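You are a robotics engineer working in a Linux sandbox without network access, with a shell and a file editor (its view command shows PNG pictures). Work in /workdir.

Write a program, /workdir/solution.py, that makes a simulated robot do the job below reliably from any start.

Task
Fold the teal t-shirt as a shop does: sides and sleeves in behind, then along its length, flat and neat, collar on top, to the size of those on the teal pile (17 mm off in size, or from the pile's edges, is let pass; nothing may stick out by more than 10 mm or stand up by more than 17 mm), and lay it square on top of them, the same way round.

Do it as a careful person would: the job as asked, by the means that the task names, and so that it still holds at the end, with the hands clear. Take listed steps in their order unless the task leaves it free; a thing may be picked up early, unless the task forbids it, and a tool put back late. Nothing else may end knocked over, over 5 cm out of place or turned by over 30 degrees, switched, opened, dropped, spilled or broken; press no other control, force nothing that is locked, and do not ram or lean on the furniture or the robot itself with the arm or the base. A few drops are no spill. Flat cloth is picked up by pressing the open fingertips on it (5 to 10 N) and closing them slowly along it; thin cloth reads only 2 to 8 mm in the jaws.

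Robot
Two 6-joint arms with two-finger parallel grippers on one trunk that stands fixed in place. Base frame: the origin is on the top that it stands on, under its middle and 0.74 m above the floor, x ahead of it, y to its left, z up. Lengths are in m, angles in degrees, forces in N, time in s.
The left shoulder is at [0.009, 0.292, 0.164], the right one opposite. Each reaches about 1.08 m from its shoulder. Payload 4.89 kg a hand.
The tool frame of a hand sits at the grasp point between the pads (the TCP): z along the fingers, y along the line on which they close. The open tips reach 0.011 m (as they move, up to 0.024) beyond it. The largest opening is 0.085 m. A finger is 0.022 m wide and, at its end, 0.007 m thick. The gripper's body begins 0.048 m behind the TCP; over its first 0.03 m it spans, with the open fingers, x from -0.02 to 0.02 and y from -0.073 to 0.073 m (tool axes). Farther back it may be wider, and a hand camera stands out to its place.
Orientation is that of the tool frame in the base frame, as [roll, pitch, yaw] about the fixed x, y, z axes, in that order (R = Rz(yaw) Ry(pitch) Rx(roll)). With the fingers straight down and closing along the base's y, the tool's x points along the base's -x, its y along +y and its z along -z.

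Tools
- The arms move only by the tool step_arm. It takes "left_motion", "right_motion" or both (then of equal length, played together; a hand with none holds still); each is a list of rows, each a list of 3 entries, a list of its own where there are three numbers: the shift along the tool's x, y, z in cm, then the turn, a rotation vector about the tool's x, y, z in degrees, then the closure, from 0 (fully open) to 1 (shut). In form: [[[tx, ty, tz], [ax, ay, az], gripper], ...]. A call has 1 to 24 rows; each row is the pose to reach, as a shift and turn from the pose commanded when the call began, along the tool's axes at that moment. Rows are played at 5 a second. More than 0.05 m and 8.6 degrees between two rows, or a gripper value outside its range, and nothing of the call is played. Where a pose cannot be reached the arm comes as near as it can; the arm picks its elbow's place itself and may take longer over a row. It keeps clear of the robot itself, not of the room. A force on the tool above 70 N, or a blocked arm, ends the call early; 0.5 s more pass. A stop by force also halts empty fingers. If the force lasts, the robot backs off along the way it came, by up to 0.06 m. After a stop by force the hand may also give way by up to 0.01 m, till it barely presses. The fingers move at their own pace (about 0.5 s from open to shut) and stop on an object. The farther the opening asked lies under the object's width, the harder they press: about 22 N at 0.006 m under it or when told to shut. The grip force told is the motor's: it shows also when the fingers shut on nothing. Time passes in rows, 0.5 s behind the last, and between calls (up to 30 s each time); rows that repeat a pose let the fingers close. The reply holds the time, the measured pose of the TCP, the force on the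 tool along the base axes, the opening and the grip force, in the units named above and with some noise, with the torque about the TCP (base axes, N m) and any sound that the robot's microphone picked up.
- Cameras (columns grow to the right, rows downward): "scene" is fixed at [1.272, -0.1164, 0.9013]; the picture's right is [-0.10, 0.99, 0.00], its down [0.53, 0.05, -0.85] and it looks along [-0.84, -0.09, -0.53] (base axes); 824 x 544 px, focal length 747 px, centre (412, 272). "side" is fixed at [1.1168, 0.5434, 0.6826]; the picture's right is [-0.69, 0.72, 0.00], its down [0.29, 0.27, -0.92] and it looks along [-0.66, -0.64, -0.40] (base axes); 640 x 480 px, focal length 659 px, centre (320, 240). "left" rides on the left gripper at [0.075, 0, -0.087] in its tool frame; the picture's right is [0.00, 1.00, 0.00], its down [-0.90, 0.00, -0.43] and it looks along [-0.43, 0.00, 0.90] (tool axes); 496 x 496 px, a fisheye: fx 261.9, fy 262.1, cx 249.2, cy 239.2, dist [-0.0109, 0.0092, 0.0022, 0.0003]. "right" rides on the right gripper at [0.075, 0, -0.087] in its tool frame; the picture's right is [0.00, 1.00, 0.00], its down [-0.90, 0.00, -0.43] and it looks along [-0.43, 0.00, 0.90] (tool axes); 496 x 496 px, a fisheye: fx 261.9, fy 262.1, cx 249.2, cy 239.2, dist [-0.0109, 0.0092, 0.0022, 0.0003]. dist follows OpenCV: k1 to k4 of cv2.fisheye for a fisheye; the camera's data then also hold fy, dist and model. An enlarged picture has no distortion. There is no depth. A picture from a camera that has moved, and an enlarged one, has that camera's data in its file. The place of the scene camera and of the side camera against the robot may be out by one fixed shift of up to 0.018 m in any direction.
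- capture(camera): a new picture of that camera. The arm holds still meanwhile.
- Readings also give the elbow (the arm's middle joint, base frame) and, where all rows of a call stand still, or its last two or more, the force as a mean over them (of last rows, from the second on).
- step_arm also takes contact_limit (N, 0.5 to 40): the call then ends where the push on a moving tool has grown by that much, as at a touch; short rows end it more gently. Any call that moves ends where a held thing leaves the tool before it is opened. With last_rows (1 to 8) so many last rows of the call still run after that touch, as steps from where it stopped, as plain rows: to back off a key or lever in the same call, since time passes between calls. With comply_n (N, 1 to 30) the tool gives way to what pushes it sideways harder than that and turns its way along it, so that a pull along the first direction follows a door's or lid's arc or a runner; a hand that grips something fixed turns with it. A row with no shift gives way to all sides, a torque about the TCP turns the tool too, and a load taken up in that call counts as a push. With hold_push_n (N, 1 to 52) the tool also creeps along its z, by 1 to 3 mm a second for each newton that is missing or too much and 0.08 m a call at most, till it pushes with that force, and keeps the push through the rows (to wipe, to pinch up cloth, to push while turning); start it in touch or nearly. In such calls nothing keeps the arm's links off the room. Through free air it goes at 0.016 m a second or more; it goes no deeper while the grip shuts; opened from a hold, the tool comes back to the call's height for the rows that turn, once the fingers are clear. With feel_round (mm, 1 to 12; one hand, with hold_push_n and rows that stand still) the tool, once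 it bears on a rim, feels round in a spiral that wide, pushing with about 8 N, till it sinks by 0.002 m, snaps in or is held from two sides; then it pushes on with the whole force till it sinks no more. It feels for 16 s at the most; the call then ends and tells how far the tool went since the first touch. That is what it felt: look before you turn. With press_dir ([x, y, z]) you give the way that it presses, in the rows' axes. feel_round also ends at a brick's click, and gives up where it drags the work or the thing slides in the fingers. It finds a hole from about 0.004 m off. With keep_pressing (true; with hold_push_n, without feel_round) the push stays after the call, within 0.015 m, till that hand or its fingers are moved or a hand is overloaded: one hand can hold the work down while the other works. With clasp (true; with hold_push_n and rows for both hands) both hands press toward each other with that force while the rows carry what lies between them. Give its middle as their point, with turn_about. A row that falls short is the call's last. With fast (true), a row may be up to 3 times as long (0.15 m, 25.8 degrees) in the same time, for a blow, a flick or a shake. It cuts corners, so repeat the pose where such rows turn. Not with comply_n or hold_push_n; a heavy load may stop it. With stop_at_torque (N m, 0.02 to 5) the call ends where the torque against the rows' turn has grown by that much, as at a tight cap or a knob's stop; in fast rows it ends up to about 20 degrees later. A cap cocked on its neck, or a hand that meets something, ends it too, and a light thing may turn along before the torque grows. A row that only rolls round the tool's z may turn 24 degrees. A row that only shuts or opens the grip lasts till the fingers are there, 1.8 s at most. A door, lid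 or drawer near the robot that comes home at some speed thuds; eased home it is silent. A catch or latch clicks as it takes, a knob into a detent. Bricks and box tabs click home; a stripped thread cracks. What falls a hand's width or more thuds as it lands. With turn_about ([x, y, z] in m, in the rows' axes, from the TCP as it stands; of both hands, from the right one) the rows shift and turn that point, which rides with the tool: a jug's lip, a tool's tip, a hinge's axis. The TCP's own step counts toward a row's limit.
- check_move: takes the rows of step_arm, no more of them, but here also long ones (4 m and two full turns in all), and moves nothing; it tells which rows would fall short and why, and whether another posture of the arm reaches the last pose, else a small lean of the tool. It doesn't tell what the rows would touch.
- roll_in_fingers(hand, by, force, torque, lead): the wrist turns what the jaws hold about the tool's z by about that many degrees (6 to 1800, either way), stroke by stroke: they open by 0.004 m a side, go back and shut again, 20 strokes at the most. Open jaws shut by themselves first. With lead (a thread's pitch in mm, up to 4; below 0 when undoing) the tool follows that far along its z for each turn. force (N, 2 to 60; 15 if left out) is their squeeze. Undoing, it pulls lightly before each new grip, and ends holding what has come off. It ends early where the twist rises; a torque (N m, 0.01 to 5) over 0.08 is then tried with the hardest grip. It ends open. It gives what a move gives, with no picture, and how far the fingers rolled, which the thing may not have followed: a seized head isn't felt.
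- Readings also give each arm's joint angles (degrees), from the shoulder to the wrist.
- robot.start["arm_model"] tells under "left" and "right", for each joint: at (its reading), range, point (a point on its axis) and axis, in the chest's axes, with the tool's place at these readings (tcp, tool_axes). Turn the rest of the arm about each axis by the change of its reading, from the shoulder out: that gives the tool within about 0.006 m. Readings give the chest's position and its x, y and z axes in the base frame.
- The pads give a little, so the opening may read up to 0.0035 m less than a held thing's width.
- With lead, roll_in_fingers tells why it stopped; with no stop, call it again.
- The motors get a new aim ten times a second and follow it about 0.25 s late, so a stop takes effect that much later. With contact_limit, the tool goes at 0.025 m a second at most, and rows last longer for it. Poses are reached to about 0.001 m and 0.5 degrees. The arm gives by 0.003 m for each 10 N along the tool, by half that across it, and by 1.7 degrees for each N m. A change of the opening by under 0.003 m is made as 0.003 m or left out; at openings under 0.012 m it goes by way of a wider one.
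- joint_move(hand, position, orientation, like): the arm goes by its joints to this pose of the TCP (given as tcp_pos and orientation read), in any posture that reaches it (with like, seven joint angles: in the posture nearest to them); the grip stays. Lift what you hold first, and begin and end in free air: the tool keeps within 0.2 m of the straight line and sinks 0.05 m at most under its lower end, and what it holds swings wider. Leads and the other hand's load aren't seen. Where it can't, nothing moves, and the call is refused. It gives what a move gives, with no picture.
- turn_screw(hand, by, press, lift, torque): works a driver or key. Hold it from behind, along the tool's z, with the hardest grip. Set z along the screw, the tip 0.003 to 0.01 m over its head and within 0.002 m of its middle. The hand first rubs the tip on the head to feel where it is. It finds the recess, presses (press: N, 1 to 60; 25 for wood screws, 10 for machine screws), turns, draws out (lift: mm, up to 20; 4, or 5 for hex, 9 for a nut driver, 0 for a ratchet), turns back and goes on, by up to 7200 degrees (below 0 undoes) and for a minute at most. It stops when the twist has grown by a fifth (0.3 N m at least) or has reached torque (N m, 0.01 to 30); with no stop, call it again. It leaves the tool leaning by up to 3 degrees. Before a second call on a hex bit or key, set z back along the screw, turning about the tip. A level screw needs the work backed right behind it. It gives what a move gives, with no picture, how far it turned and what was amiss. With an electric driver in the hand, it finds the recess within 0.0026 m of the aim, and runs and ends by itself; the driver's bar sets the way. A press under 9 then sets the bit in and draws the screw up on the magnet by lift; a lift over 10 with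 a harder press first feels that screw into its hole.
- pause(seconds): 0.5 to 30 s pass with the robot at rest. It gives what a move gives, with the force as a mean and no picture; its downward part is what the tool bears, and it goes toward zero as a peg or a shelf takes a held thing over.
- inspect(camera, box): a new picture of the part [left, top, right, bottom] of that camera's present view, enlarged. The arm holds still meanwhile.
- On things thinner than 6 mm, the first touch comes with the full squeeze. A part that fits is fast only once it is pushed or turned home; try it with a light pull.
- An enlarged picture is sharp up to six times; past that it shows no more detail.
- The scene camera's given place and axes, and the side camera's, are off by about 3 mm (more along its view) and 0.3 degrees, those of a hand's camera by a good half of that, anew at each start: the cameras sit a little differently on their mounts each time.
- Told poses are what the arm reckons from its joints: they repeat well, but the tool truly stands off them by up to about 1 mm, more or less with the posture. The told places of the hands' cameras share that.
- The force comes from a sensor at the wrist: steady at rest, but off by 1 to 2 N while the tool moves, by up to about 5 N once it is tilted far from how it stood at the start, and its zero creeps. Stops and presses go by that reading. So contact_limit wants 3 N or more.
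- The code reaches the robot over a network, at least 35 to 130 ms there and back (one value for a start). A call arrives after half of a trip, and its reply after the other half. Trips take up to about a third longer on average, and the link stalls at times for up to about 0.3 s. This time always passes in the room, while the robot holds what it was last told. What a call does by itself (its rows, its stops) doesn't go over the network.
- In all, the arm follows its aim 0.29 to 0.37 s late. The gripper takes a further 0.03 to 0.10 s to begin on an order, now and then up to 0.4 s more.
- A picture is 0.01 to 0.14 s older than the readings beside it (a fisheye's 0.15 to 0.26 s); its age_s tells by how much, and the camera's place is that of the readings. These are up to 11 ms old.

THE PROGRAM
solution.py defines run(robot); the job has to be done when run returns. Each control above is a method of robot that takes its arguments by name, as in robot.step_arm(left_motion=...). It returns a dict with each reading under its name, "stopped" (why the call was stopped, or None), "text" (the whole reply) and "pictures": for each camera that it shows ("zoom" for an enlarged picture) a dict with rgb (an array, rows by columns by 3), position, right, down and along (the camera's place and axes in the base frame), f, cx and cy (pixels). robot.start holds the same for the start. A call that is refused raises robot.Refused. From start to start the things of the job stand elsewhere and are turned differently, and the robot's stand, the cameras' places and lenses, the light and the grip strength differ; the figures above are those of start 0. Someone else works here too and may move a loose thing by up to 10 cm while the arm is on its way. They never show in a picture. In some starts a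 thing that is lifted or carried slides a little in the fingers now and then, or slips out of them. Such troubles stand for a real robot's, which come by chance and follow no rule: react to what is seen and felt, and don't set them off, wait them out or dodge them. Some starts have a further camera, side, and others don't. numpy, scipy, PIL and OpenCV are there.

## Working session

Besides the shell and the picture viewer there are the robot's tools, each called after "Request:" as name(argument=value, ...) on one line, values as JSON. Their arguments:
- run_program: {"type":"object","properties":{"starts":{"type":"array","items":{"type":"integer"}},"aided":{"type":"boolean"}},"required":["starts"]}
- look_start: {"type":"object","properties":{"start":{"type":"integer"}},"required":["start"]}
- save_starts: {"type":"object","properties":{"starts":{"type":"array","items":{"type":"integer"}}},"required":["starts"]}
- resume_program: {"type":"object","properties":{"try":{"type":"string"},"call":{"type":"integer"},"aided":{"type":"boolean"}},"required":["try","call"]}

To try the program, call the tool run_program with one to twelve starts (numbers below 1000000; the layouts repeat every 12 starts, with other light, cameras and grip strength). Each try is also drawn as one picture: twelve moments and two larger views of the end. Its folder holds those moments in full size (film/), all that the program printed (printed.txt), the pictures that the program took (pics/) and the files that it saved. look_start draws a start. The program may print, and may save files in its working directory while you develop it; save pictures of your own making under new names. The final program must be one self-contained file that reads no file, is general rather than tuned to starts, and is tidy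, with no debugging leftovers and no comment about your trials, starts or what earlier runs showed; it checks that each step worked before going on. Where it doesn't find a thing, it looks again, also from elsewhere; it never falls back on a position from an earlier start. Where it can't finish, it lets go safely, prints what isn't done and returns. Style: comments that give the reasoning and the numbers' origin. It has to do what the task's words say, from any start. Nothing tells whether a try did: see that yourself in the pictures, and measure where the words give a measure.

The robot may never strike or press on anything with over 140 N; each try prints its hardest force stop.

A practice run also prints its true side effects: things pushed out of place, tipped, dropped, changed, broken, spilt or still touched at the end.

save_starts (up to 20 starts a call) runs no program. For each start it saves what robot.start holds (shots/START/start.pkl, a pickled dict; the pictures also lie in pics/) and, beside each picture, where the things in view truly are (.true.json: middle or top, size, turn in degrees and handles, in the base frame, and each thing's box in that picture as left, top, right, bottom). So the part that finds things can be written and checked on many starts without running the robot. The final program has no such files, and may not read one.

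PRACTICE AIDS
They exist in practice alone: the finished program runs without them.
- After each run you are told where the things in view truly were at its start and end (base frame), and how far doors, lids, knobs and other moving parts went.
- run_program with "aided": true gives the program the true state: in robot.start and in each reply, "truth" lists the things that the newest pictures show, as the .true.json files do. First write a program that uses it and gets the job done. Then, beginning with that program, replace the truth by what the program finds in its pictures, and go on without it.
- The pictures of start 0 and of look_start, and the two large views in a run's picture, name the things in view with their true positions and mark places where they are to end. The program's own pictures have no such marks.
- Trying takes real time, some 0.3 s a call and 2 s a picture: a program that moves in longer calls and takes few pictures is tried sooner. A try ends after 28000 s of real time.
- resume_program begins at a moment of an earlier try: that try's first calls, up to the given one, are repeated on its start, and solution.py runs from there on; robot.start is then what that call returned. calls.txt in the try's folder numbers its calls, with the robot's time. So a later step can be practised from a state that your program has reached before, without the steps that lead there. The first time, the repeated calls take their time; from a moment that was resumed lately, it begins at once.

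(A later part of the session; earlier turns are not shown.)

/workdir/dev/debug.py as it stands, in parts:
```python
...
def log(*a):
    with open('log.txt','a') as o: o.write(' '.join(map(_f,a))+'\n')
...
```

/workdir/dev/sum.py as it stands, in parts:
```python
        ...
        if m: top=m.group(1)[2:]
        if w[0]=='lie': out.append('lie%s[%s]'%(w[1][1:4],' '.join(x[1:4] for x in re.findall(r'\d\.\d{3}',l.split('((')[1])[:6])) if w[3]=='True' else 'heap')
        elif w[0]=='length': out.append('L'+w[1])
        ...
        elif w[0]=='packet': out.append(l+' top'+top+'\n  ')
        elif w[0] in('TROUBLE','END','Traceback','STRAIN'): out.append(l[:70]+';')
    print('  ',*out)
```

```bash
cd /workdir; sed -i "s/out.append('lie%s\[%s\]'%(w\[1\]\[1:4\],' '.join(x\[1:4\] for/out.append('lie%s[%s]'%(w[1][1:4],' '.join(x[1:4] if x[0]=='0' else '1' for/; s/out.append(l\[:70\]+';')/out.append('**'+l[:90]+';')/" dev/sum.py; python3 dev/sum.py 035 | cut -c1-420
```

```text
== 24
   heap lie.80[.74 .88 .99 1 .96 .69] lie.86[.84 .86 .99 .99 .97 .98] L0.432 top039 top041 W0.183
   **TROUBLE the pile is not to be seen 257.8; heap **TROUBLE no sleeve came to lie flat 445.1; heap **TROUBLE no sleeve came to lie flat 597.2; **TROUBLE the pile is not to be seen 744.0; heap lie.70[.55 .89 .99 .99 .00 .00] lie.82[.88 .86 .99 .98 .97 .97] L0.429 top034 top030 W0.191
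   **STRAIN 0.004 ((0.432 0.037 0.003 -179.9 -6.000 -0.006 0.039) (0.296 0.059 -0.001 0.059 6.0; **STRAIN 0.004 ((0.432 0.037 0.000 -179.9 -6.000 -0.006 0.039) (0.296 0.059 -0.001 0.059 6.0; **STRAIN 0.004 ((0.432 0.037 -0.001 -179.9 -6.000 -0.006 0.039) (0.296 0.059 -0.001 0.059 6.; beyond 0.238 -0.238+0.003j -4.128 0.0029/0.0019 reach 0.196 (0.009 -0.009) flip084 HEIGHT 0.071 (0.072)
   sides -90/97 -92/98 -92/104 -91/110 -85/109 ends 3/224 2/229 1/222 0/221 0/212
   packet 0.022+0.001j 2.820 over ((0.008 0.013) (-0.005 0.001)) larger (0.002 0.014) top072
   **TROUBLE INJECTED packet 1245.6; **END INJECTED packet 1376.6;
== 25
   heap lie.72[.56 .84 .99 .99 .00 .00] lie.83[.86 .95 .99 .99 .96 .96] L0.436 top021 top032 W0.181
   beyond 0.237 -0.238+0.007j -0.895 **TROUBLE INJECTED hem 315.5; 0.0035 heap 0.0000 0.0000 0.0000 **TROUBLE the fingers did not get hold of the cloth 384.1; heap 0.0018 0.0021 0.0021/0.0021 0.0021/0.0038 heap 0.0018 0.0018 0.0024/0.0021 0.0021/0.0035 lie.79[.85 .87 .99 .99 .97 .96] L0.439 0.0021/0.0024 top024 0.0021/0.0018 top026 W0.179
   0.0018/0.0024 beyond 0.242 -0.239+0.005j -4.412 0.0035/0.0038 reach 0.199 (0.008 -0.008) flip078 HEIGHT 0.071 (0.071)
   sides -89/90 -90/92 -88/93 -87/93 -88/93 ends 16/225 17/244 13/229 14/243 13/228
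   packet 0.034-0.001j 1.961 over ((0.013 -0.000) (-0.011 -0.004)) larger (0.002 -0.004) top071
   packet 0.034-0.001j 1.961 over ((0.012 0.001) (-0.012 -0.005)) larger (0.000 -0.004) top070
   packet 0.034-0.001j 1.961 over ((0.011 0.000) (-0.012 -0.004)) larger (-0.001 -0.004) top070
   **END None 787.2;
== 26
   heap lie.76[.61 .84 .93 .97 .00 .00] lie.80[.86 .85 .99 .99 .98 .97] L0.436 top025 top037 W0.177
   beyond 0.243 -0.243+0.002j 0.160 0.0035/0.0040 reach 0.204 (0.005 -0.005) flip079 HEIGHT 0.072 (0.073)
   sides -84/89 -84/93 -80/97 -79/97 -78/97 ends 6/195 4/227 2/224 1/228 1/221
   packet 0.023-0.003j 3.099 over ((0.010 0.000) (-0.006 -0.009)) larger (0.004 -0.008) top073
   packet 0.023-0.003j 3.099 over ((0.010 0.001) (-0.005 -0.008)) larger (0.005 -0.007) top073
   **TROUBLE INJECTED recheck 369.9; heap **TROUBLE no sleeve came to lie flat 465.1; heap **TROUBLE no sleeve came to lie flat 628.4; heap lie.75[.84 .00 .99 .96 .97 .95] lie.78[.86 .83 .99 .98 .98 .97] L0.437 top031 top030 W0.178
   beyond 0.239 -0.241-0.010j 1.136 0.0051/0.0032 reach 0.199 (0.001 -0.001) flip078 HEIGHT 0.072 (0.071)
   sides -88/88 -86/88 -84/90 -82/91 -84/89 ends 9/195 8/235 5/225 4/233 4/222
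   packet 0.026-0.005j 0.597 over ((0.011 -0.006) (-0.008 -0.006)) larger (0.004 -0.011) top071
   packet 0.026-0.005j 0.597 over ((0.010 -0.005) (-0.007 -0.005)) larger (0.003 -0.010) top072
   packet 0.026-0.005j 0.597 over ((0.009 -0.006) (-0.009 -0.005)) larger (0.000 -0.011) top072
   **END None 1030.2;
== 27
   heap lie.94[.90 .87 .99 .99 .00 .91] lie.85[.86 .93 .99 .99 .96 .96] L0.431 top029 top042 W0.178
   **TROUBLE INJECTED sides 229.0; heap lie.86[.90 .86 .99 .99 .95 .99] L0.432 top031 top034 W0.182
   beyond 0.240 -0.241-0.003j 1.344 0.0052/0.0052 reach 0.201 (0.001 -0.001) flip082 HEIGHT 0.073 (0.074)
   sides -92/98 -88/96 -87/96 -85/93 -80/87 ends 2/190 0/227 -2/215 -2/228 -2/211
   packet 0.024+0.003j 1.265 over ((0.008 0.005) (-0.004 -0.001)) larger (0.004 0.004) top074
   packet 0.024+0.003j 1.265 over ((0.008 0.006) (-0.004 -0.001)) larger (0.003 0.005) top076
   packet 0.024+0.003j 1.265 over ((0.009 0.006) (-0.004 -0.002)) larger (0.005 0.004) top076
   **END None 577.6;
== 28
   heap lie.74[.00 .86 1 .99 .00 .00] lie.89[.86 .78 .99 .99 .98 .95] L0.428 top027 top029 W0.189
   beyond 0.238 -0.238+0.015j 3.079 0.0037/0.0041 reach 0.196 (-0.001 0.001) flip081 HEIGHT 0.066 (0.071)
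   sides -89/104 -89/102 -90/101 -90/101 -89/99 ends 8/204 6/240 5/228 6/240 7/225
   packet 0.029+0.002j -0.120 over ((0.014 0.010) (-0.006 -0.001)) larger (0.008 0.009) top071
   **TROUBLE INJECTED packet 435.9; heap **TROUBLE the fingers did not get hold of the cloth 513.5; heap **TROUBLE no sleeve came to lie flat 627.9; heap **TROUBLE no sleeve came to lie flat 689.8; heap **TROUBLE no sleeve came to lie flat 759.6; heap **TROUBLE no sleeve came to lie flat 819.4; heap **TROUBLE no sleeve came to lie flat 938.4; **END no sleeve came to lie flat 940.1;
== 29
   heap lie.96[.88 .88 .99 .99 .97 .88] L0.411 top036 top043 W0.197
   **STRAIN 0.003 ((0.426 0.050 0.003 -179.6 -6.000 -0.047 0.039) (0.290 0.067 0.001 0.444 6.00; **STRAIN 0.004 ((0.426 0.050 0.000 -179.6 -6.000 -0.047 0.039) (0.290 0.067 0.001 0.444 6.00; **STRAIN 0.004 ((0.426 0.050 -0.001 -179.6 -6.000 -0.047 0.039) (0.290 0.067 0.001 0.444 6.0; beyond 0.215 -0.219+0.005j -0.782 **TROUBLE INJECTED hem 253.0; 0.0048 heap 0.0044 0.0024 0.0032 0.0052 0.0020 0.0020/0.0040 lie.77[.77
   0.0016/0.0024 0.0040 beyond 0.229 -0.228+0.019j -1.856 0.0052/0.0040 reach 0.187 (-0.002 0.002) flip082 HEIGHT 0.074 (0.075)
   sides -90/99 -87/98 -94/98 -91/98 -92/97 ends 2/203 0/221 0/217 2/229 4/219
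   packet 0.015+0.015j -1.108 over ((0.009 0.002) (-0.004 0.003)) larger (0.005 0.005) top075
   packet 0.015+0.015j -1.108 over ((0.008 0.003) (-0.004 0.004)) larger (0.005 0.006) top073
   **END None 711.3;
== 30
   heap lie.87[.86 .55 .99 .99 .97 .70] **STRAIN 0.003 ((0.185 0.359 0.022 -8.293 -35.6 5.193 0.030) (0.503 0.003 0.015 45.7 0.000 0; lie.92[.76 .86 .99 .99 .98 .98] L0.425 top034 top031 W0.180
   beyond 0.180 -0.179-0.019j 5.834 **TROUBLE the hem half does not lie right on the pile 303.9; 0.0068 heap 0.0000 0.0022 0.0032 0.0025 **TROUBLE no sleeve came to lie flat 430.9; heap 0.0029 0.0025 **TROUBLE no sleeve came to lie flat 485.1; heap 0.0029 0.0043 **TROUBLE no sleeve came to lie flat 541.2; heap 0.0022 0.0032 0.0036 0.0032 **TROUBLE no sleeve came to lie flat 650.8; heap 0.0032 0.0032 **TROUBLE no slee
   **STRAIN 0.004 ((0.442 0.069 0.001 -179.3 0.000 0.000 0.000) (0.306 0.078 0.001 0.717 12.0 0; 0.0036/0.0043 beyond 0.229 -0.229+0.001j 0.026 0.0036/0.0050 reach 0.188 (0.006 -0.006) **TROUBLE stopped in row 4 (left hand): the held thing left the tool; the commanded pose is ; flip079 **END stopped in row 4 (left hand): the held thing left the tool; the commanded pose is now ;
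== 31
   heap lie.78[.92 .63 .97 .99 .91 .93] lie.86[.85 .86 .99 .99 .96 .96] L0.433 top029 top033 W0.188
   beyond 0.240 -0.240+0.005j 0.971 0.0052/0.0048 reach 0.201 (0.000 -0.000) flip096 HEIGHT 0.075 (0.078)
   sides -93/97 -92/98 -87/96 -86/95 -80/94 ends 2/195 1/221 0/210 -3/212 -4/205
   packet 0.015+0.002j 2.220 over ((-0.001 0.002) (-0.000 0.001)) larger (-0.001 0.003) top078
   packet 0.015+0.002j 2.220 over ((-0.001 0.003) (-0.001 0.000)) larger (-0.002 0.003) top079
   **TROUBLE INJECTED recheck 400.9; heap **TROUBLE no sleeve came to lie flat 517.4; heap **TROUBLE the fingers did not get hold of the cloth 619.1; heap **TROUBLE the fingers did not get hold of the cloth 749.4; heap lie.89[.85 .90 .99 .79 .96 .97] L0.423 top027 top033 W0.192
   beyond 0.253 -0.249+0.036j -4.924 **TROUBLE the hem half does not lie right on the pile 957.3; 0.0041 **END the hem half does not lie right on the pile 1004.6;
== 32
   heap lie.87[.86 .87 .99 .99 .90 .00] **STRAIN 0.002 ((0.175 0.274 0.021 -2.897 -30.0 1.516 0.030) (0.505 -0.094 0.015 45.3 0.000 ; lie.86[.89 .84 .99 .99 .91 .92] L0.433 top030 top032 W0.177
   **TROUBLE INJECTED held 294.6; heap **TROUBLE no sleeve came to lie flat 382.2; heap **TROUBLE no sleeve came to lie flat 438.0; heap lie.94[.94 .86 .99 .96 .00 .91] lie.82[.77 .84 .99 .99 .98 .73] L0.418 top029 top030 W0.217
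   **TROUBLE the sides are not folded in neatly 651.2; heap lie.86[.87 .85 .99 .99 .94 .95] L0.428 top023 top037 W0.188
   beyond 0.234 -0.235-0.002j 2.338 0.0032/0.0043 reach 0.196 (0.001 -0.001) flip079 HEIGHT 0.068 (0.072)
   sides -93/97 -92/93 -92/93 -91/92 -92/86 ends 7/221 7/237 5/223 5/235 6/225
   packet 0.030-0.002j -0.992 over ((0.012 0.003) (-0.009 -0.001)) larger (0.004 0.002) top072
   packet 0.030-0.002j -0.992 over ((0.013 0.003) (-0.009 -0.001)) larger (0.004 0.002) top073
   packet 0.030-0.002j -0.992 over ((0.013 0.003) (-0.009 -0.002)) larger (0.004 0.002) top073
   **END None 960.9;
== 33
   heap lie.85[.87 .85 .99 .99 .97 .99] L0.433 top022 top033 W0.184
   beyond 0.241 -0.241+0.007j 1.531 0.0043/0.0029 reach 0.201 (0.002 -0.002) flip091 HEIGHT 0.074 (0.076)
   sides -87/103 -89/104 -89/100 -93/98 -91/96 ends 5/225 6/231 5/226 7/234 10/224
   packet 0.033-0.001j -2.039 over ((0.014 0.011) (-0.009 0.001)) larger (0.006 0.012) top076
   **TROUBLE INJECTED packet 262.8; heap lie.84[.85 .87 1 1 .97 .98] L0.431 top033 top033 W0.186
   beyond 0.241 -0.239-0.003j 1.547 0.0036/0.0052 reach 0.199 (0.006 -0.006) flip078 HEIGHT 0.069 (0.073)
   sides -98/91 -96/95 -94/96 -91/99 -90/94 ends 6/230 5/237 2/225 5/230 4/220
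   packet 0.025-0.006j 0.150 over ((0.013 0.005) (-0.004 0.003)) larger (0.009 0.008) top073
   packet 0.025-0.006j 0.150 over ((0.010 0.011) (0.001 0.005)) larger (0.010 0.015) top077
   packet 0.025-0.006j 0.150 over ((0.012 0.013) (-0.000 0.004)) larger (0.012 0.016) top076
   **TROUBLE the shirt does not lie square on the pile 697.8; heap **TROUBLE stopped in row 6 (left hand): the held thing left the tool; the commanded pose is ; lie.59[.00 .85 .99 .99 .98 .96] lie.91[.89 .82 .97 .99 .98 .84] L0.417 top030 top027 W0.192
   beyond 0.235 -0.234-0.010j -2.148 0.0052/0.0032 reach 0.192 (0.008 -0.008) flip080 HEIGHT 0.069 (0.073)
   sides -101/95 -99/97 -97/97 -92/96 -86/95 ends 11/221 8/243 7/227 3/230 4/215
   packet 0.029-0.001j 4.490 over ((0.016 0.004) (-0.005 0.005)) larger (0.011 0.010) top073
   **TROUBLE the shirt does not lie square on the pile 1107.1; **END the shirt does not lie square on the pile 1148.4;
== 34
   heap lie.91[.69 .94 .99 .99 .00 .84] lie.81[.86 .86 1 .99 .91 .98] L0.432 top032 top031 W0.183
   beyond 0.238 -0.235+0.002j -6.691 0.0036/0.0040 reach 0.191 (0.008 -0.008) flip081 HEIGHT 0.074 (0.075)
   sides -96/84 -96/84 -97/83 -97/82 -94/83 ends -1/217 -2/218 -4/216 -1/221 -3/210
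   packet 0.020+0.000j 0.432 over ((0.007 -0.006) (-0.002 0.002)) larger (0.004 -0.004) top075
   packet 0.020+0.000j 0.432 over ((0.006 -0.007) (-0.004 0.000)) larger (0.002 -0.007) top076
   packet 0.020+0.000j 0.432 over ((0.006 -0.006) (-0.004 0.000)) larger (0.001 -0.006) top075
   **END None 390.5;
== 35
   heap lie.82[.92 .85 .99 .99 .97 .98] L0.437 top026 top038 W0.190
   beyond 0.239 -0.239-0.005j -0.078 0.0048/0.0048 reach 0.198 (0.000 -0.000) flip078 HEIGHT 0.071 (0.071)
   sides -96/86 -96/86 -98/87 -98/88 -93/89 ends 16/233 14/240 11/229 11/233 10/225
   packet 0.035+0.002j 1.553 over ((0.017 -0.005) (-0.012 0.004)) larger (0.005 -0.001) top071
   **TROUBLE the shirt does not lie square on the pile 307.6; heap **TROUBLE stopped in row 5 (left hand): the force on the tool passed its limit at 70 N (the ; heap lie.79[.84 .84 .99 .99 .95 .97] L0.436 top034 top033 W0.185
   beyond 0.239 -0.237+0.010j -5.880 0.0033/0.0036 reach 0.196 (0.006 -0.006) flip092 HEIGHT 0.077 (0.076)
   sides -92/88 -95/93 -93/94 -92/91 -91/88 ends 12/232 12/237 10/231 10/228 9/226
   packet 0.030+0.007j 3.622 over ((0.013 0.001) (-0.010 -0.001)) larger (0.003 0.001) top076
   packet 0.030+0.007j 3.622 over ((0.012 0.002) (-0.009 -0.001)) larger (0.003 0.001) top077
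   **END None 755.0;
```

```bash
cd /workdir && cat dev/vs.py dev/mont.py; grep -vE "^  step|^EDGES|^span" runs/035_start28/log.txt | sed -n '/INJECTED/,$p' | sed 's/^TRUTH view \([0-9]*\) t \([0-9.]*\).*top/view \1 t \2 top/' | cut -c1-150
```

```text
"""python3 dev/vs.py TAG height pattern [starts] [cols] -> tmp/a.png"""
import cv2,numpy as np,glob,sys,re
tag=sys.argv[1]; h=int(sys.argv[2]); pat=sys.argv[3]; only=sys.argv[4].split(',') if len(sys.argv)>4 and sys.argv[4]!='all' else None
Wd=int(sys.argv[5]) if len(sys.argv)>5 else 1900
rows=[]
for d in sorted(glob.glob(f'/workdir/runs/{tag}*'),key=lambda d:int(re.findall(r'\d+',d)[-1])):
    n=d.split('start')[-1]
    if only and n not in only: continue
    fs=sorted(glob.glob(d+'/'+pat),key=lambda f:int(re.findall(r'\d+',f)[-1])); row=[]
    for f in fs:
        im=cv2.imread(f); im=cv2.resize(im,(int(im.shape[1]*h/im.shape[0]),h),interpolation=cv2.INTER_AREA); cv2.putText(im,n+' '+f.split('/')[-1][:-4],(3,14),0,0.5,(0,0,255),2)
        if sum(i.shape[1] for i in row)+im.shape[1]>Wd: rows.append(np.hstack(row)); row=[]
        row.append(im)
    if row: rows.append(np.hstack(row))
W=max(r.shape[1] for r in rows)
out=np.vstack([np.pad(r,((0,0),(0,W-r.shape[1]),(0,0))) for r in rows]); cv2.imwrite('/workdir/tmp/a.png',out); print(out.shape)
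import sys,cv2,numpy as np,os,glob
def mont(files,out,cols=3,h=496):
    ims=[]
    for f in files:
        im=cv2.imread(f); im=cv2.resize(im,(int(im.shape[1]*h/im.shape[0]),h),interpolation=cv2.INTER_AREA)
        cv2.putText(im,os.path.basename(f)[:-4],(4,16),0,0.5,(0,0,255),1); ims.append(im)
    rows=[np.hstack(ims[i:i+cols]) for i in range(0,len(ims),cols)]
    W=max(r.shape[1] for r in rows)
    cv2.imwrite(out,np.vstack([np.pad(r,((0,0),(0,W-r.shape[1]),(0,0))) for r in rows]))
if __name__=='__main__':
    mont(sys.argv[3:],'/workdir/tmp/a.png',int(sys.argv[1]),int(sys.argv[2]))
TROUBLE INJECTED packet 435.9
TRUTH shot 22 top 0.071
pinched ((left 0.009 7.400))
pile 0.355+0.142j 91.0 (((0.358 0.140 0.031) 90.0) ((0.355 0.150 0.010) 88.0))
pile 0.247+0.626j -7.576 (((0.248 0.622 0.031) -8.000) ((0.258 0.619 0.010) -11.0))
pile 0.251+0.625j -3.312 (((0.252 0.622 0.031) -4.000) ((0.261 0.621 0.010) -6.000))
view 23 t 497.3 top 0.084 open 0.180 rect (0.167 0.125)
lie 0.067 122.1 False True ((0.000 0.000) (0.000 0.000) (0.000 0.000)) 0.194
pinched ((right 0.000 7.600))
pinched ((right 0.000 4.700))
pinched ((right 0.000 0.900))
TROUBLE the fingers did not get hold of the cloth 513.5
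pile 0.251+0.626j -3.252 (((0.252 0.622 0.031) -4.000) ((0.261 0.621 0.010) -6.000))
view 24 t 522.5 top 0.068 open 0.190 rect (0.173 0.173)
lie 0.098 -165.2 False True ((0.000 0.000) (0.000 0.000) (0.000 0.000)) 0.212
pinched ((right 0.002 5.600))
view 25 t 541.1 top 0.188 open 0.280 rect (0.300 0.065)
pinched ((left 0.002 8.400))
taut 0.467 3.700
view 26 t 571.0 top 0.052 open 0.540 rect (0.264 0.148)
diagonal None (0.000 0.685 0.000 0.933) True
pinched ((left 0.002 8.600) (right 0.002 8.500))
taut 0.381 3.700
view 27 t 597.3 top 0.051 open 0.530 rect (0.290 0.203)
diagonal right (0.380 0.712 0.606 0.821) True
pinched ((left 0.004 8.400))
taut 0.449 2.600
view 28 t 625.1 top 0.057 open 0.300 rect (0.430 0.050)
diagonal right (0.000 0.000 0.000 0.000) True
TROUBLE no sleeve came to lie flat 627.9
pile 0.251+0.626j -3.211 (((0.252 0.622 0.031) -4.000) ((0.261 0.621 0.010) -6.000))
view 29 t 640.6 top 0.057 open 0.310 rect (0.442 0.031)
lie 0.198 -59.0 False True ((0.000 0.000) (0.000 0.592) (0.509 0.000)) 0.329
pinched ((left 0.002 6.200))
view 30 t 661.4 top 0.191 open 0.310 rect (0.116 0.330)
pinched ((right 0.004 7.900))
taut 0.458 4.900
view 31 t 689.8 top 0.033 open 0.590 rect (0.218 0.260)
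diagonal None (0.252 0.136 0.234 0.126) False
TROUBLE no sleeve came to lie flat 689.8
pile 0.251+0.626j -3.273 (((0.252 0.622 0.031) -4.000) ((0.261 0.621 0.010) -6.000))
view 32 t 702.2 top 0.033 open 0.590 rect (0.218 0.260)
lie 0.432 -34.6 False False ((0.755 0.000) (0.000 0.537) (0.000 0.407)) 0.653
pinched ((right 0.000 7.600))
pinched ((right 0.002 4.900))
view 33 t 728.5 top 0.188 open 0.270 rect (0.052 0.381)
pinched ((left 0.002 6.200))
taut 0.521 4.400
view 34 t 759.6 top 0.034 open 0.560 rect (0.268 0.144)
diagonal None (0.000 0.423 0.000 0.397) False
TROUBLE no sleeve came to lie flat 759.6
pile 0.251+0.626j -3.313 (((0.252 0.622 0.031) -4.000) ((0.261 0.621 0.010) -6.000))
view 35 t 770.9 top 0.034 open 0.560 rect (0.268 0.144)
lie 0.381 39.7 False False ((0.000 0.790) (0.643 0.000) (0.000 0.000)) 0.608
pinched ((left 0.003 5.700))
view 36 t 791.4 top 0.194 open 0.300 rect (0.360 0.071)
pinched ((right 0.002 5.700))
taut 0.483 3.400
view 37 t 819.4 top 0.033 open 0.600 rect (0.338 0.116)
diagonal None (0.000 0.353 0.000 0.333) False
TROUBLE no sleeve came to lie flat 819.4
pile 0.251+0.626j -3.341 (((0.252 0.622 0.031) -4.000) ((0.261 0.621 0.010) -6.000))
view 38 t 831.6 top 0.033 open 0.600 rect (0.338 0.116)
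lie 0.358 -39.3 False False ((0.718 0.000) (0.000 0.620) (0.000 0.551)) 0.649
pinched ((right 0.002 4.600))
view 39 t 852.9 top 0.188 open 0.300 rect (0.392 0.052)
pinched ((left 0.002 8.100))
taut 0.501 4.200
view 40 t 882.3 top 0.040 open 0.570 rect (0.293 0.181)
diagonal None (0.000 0.605 0.000 0.810) False
pinched ((left 0.002 8.300) (right 0.004 4.800))
taut 0.390 2.900
view 41 t 908.1 top 0.040 open 0.660 rect (0.347 0.250)
diagonal right (0.525 0.739 0.830 0.863) False
pinched ((left 0.002 9.300))
taut 0.481 2.300
view 42 t 936.0 top 0.042 open 0.440 rect (0.299 0.128)
diagonal right (0.000 0.000 0.000 0.000) False
TROUBLE no sleeve came to lie flat 938.4
END no sleeve came to lie flat 940.1
```

```bash
cd /workdir && python3 dev/mont.py 5 330 $(for i in $(seq 23 42); do echo runs/035_start28/v$i.jpg; done)
```

```text
(no output)
```

View /workdir/tmp/a.png

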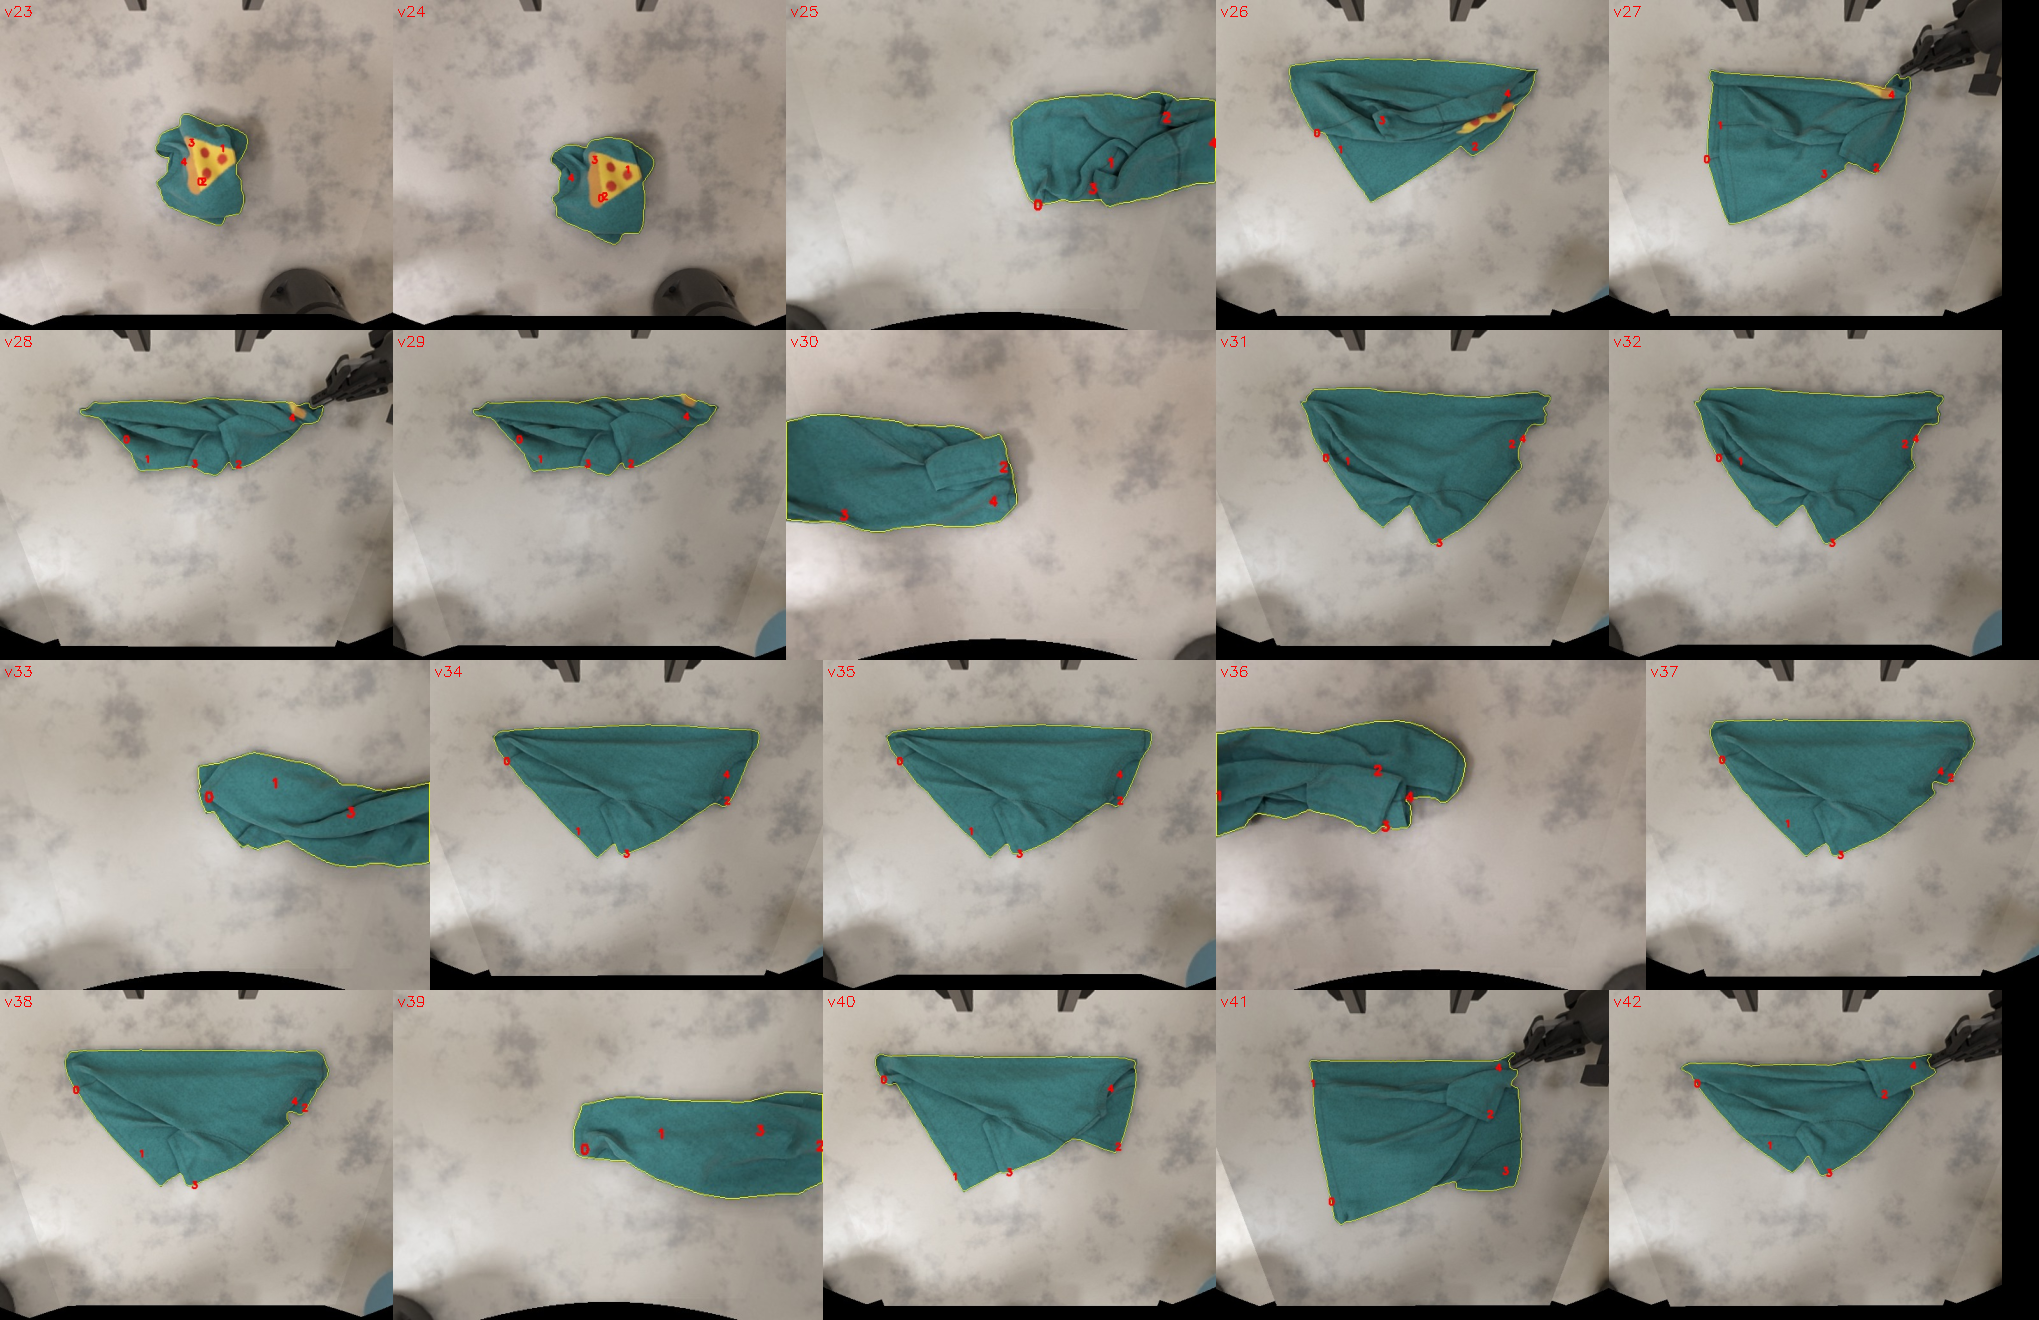

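```bash
cd /workdir && cat > dev/seq.py <<'EOF'
import sys,re
d=sys.argv[1]
for l in open(d+'/log.txt'):
    w=l.split()
    if l.startswith('TRUTH view'): print('\nv'+w[2],end=' ')
    elif l.startswith('view'): print('\nv'+w[1],end=' ')
    elif w[0]=='taut': print('taut',w[1],end=' ')
    elif w[0]=='diagonal': print('diag',*w[1:],end=' ')
    elif w[0]=='lie': print('lie',w[1],w[3],end=' ')
    elif w[0]=='pinched': print('p',*re.findall(r'([lr])[a-z]+ (0\.\d+)',l),end=' ')
    elif w[0]=='TROUBLE': print(l.strip()[:70],end=' ')
EOF
python3 dev/seq.py runs/035_start30 | sed "s/[(),']//g" | sed -n '13,45p'; python3 dev/mont.py 6 280 $(for i in $(seq 16 39); do ls runs/035_start30/v$i.jpg 2>/dev/null; done)
```

```text
v12 
v13 p l 0.003 r 0.003 
v14 TROUBLE the hem half does not lie right on the pile 303.9 p r 0.007 
v17 lie 0.081 False p r 0.000 p r 0.002 
v18 p l 0.003 taut 0.366 
v19 p r 0.003 taut 0.464 
v20 diag None 0.000 0.000 0.000 0.000 False TROUBLE no sleeve came to lie flat 430.9 
v21 lie 0.375 False p r 0.003 
v22 p l 0.003 taut 0.477 
v23 diag None 0.566 0.000 0.000 0.000 False TROUBLE no sleeve came to lie flat 485.1 
v24 lie 0.350 False p r 0.003 
v25 p l 0.004 taut 0.493 
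v26 diag None 0.558 0.000 0.000 0.000 False TROUBLE no sleeve came to lie flat 541.2 
v27 lie 0.365 False p r 0.002 
v28 p l 0.003 taut 0.540 
v29 diag None 0.814 0.514 0.679 0.522 True p l 0.004 
v30 p r 0.003 taut 0.467 
v31 diag left 0.000 0.701 0.591 0.950 False TROUBLE no sleeve came to lie flat 650.8 
v32 lie 0.513 False p r 0.003 
v33 p l 0.003 taut 0.476 
v34 diag None 0.000 0.648 0.000 0.676 False TROUBLE no sleeve came to lie flat 706.0 
v35 lie 0.339 False p r 0.003 
v36 p l 0.003 taut 0.499 
v37 diag None 0.000 0.676 0.000 0.662 False p l 0.003 r 0.003 taut 0.441 
v38 p l 0.003 r 0.003 
v39 lie 0.520 True p r 0.003 
v40 p l 0.003 taut 0.508 
v41 diag None 0.491 0.824 0.494 0.704 False p l 0.002 r 0.003 taut 0.475 
v42 p l 0.003 r 0.003 
v43 lie 0.928 True p l 0.000 r 0.004 p l 0.002 
v44 p l 0.003 r 0.003 
v45 
v46 
```

View /workdir/tmp/a.png

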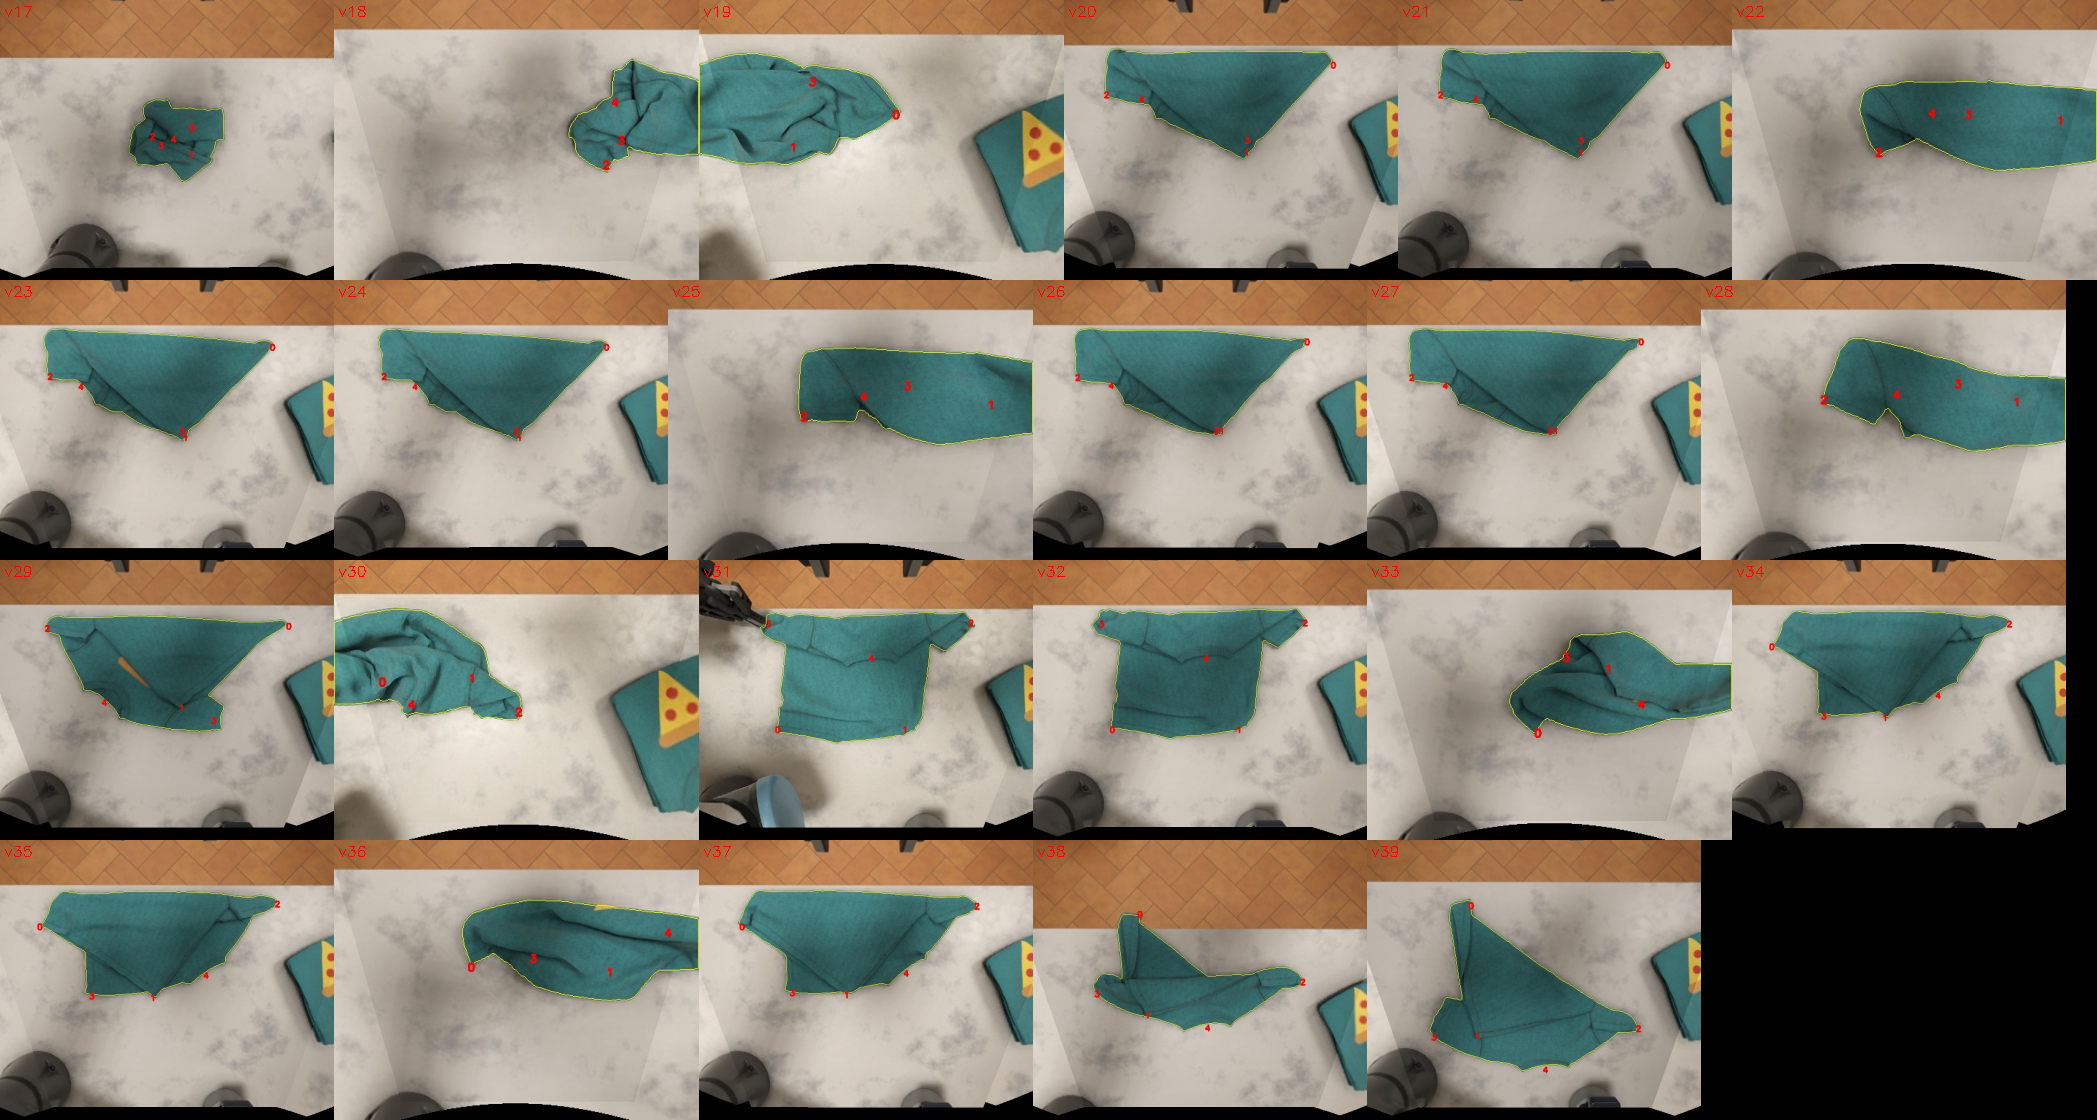

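```bash
cd /workdir && grep -ln "shake\|fast" dev/*.py old/* -r | head -20; grep -n -i "shake" -r dev/*.py old | head -10 | cut -c1-220; python3 dev/seq.py runs/035_start24 | sed "s/[(),']//g" | sed -n '9,45p'; python3 dev/mont.py 6 280 $(for i in $(seq 11 36); do ls runs/035_start24/v$i.jpg 2>/dev/null; done)
```

```text
dev/base.py
dev/e5.py
dev/fake.py
old/src_019/arm.py
old/src_019/job.py
old/src_022/arm.py
old/src_022/job.py
old/src_031/arm.py
old/src_031/job.py
old/src_032/arm.py
old/src_032/job.py
old/src_034/arm.py
old/src_034/job.py
old/src_022/arm.py:3:The shirt is shaken out by laying it down from two corners until it lies flat on its
old/src_019/arm.py:3:The shirt is shaken out by laying it down from two corners until it lies flat on its
old/src_034/arm.py:3:The shirt is shaken out by laying it down from two corners until it lies flat on its
old/src_031/arm.py:3:The shirt is shaken out by laying it down from two corners until it lies flat on its
old/src_032/arm.py:3:The shirt is shaken out by laying it down from two corners until it lies flat on its
v8 p l 0.003 r 0.002 
v9 lie 0.862 True p l 0.002 r 0.003 
v10 p l 0.003 r 0.002 
v11 TROUBLE the pile is not to be seen 257.8 p r 0.000 p r 0.000 p r 0.000 p r 0.000 p r 0.000 p r 0.000 p r 0.000 p r 0.000 p r 0.000 p r 0.000 p r 0.000 p r 0.000 
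v12 lie 0.287 False p l 0.004 
v13 p r 0.004 taut 0.460 
v14 diag None 0.000 0.601 0.000 0.000 False TROUBLE no sleeve came to lie flat 445.1 p r 0.000 p r 0.000 p r 0.000 
v15 lie 0.324 False p l 0.002 
v16 p r 0.002 taut 0.450 
v17 diag None 0.648 0.469 0.812 0.000 False p l 0.003 r 0.002 taut 0.422 
v18 diag left 0.511 0.694 0.748 0.996 True p r 0.002 taut 0.480 
v19 diag left 0.472 0.851 0.485 0.789 False TROUBLE no sleeve came to lie flat 597.2 p r 0.000 p r 0.000 p r 0.000 p r 0.000 p r 0.000 p r 0.000 p r 0.000 p r 0.000 p r 0.000 p r 0.000 p r 0.000 p r 0.000 TROUBLE the pile is not to be seen 744.0 p r 0.000 p r 0.000 p r 0.000 p r 0.000 p r 0.000 p r 0.000 p r 0.000 p r 0.000 p r 0.000 p r 0.000 p r 0.000 p r 0.000 
v20 lie 0.605 False p r 0.002 
v21 p l 0.003 taut 0.477 
v22 diag None 0.479 0.932 0.491 0.724 False p l 0.002 r 0.002 taut 0.445 
v23 p l 0.004 r 0.003 
v24 lie 0.704 True p l 0.002 r 0.002 taut 0.540 
v25 diag right 0.496 0.794 0.509 0.783 False p l 0.002 taut 0.520 
v26 p l 0.000 r 0.002 p l 0.003 
v27 lie 0.824 True p l 0.002 r 0.003 
v28 p l 0.002 r 0.002 
v29 
v30 
v31 p l 0.002 r 0.003 p l 0.004 
v32 p l 0.003 r 0.002 
v35 TROUBLE INJECTED packet 1245.6 p r 0.007 p r 0.000 p r 0.000 p r 0.000 p r 0.000 p r 0.000 p r 0.000 p r 0.000 p r 0.000 p r 0.000 
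```

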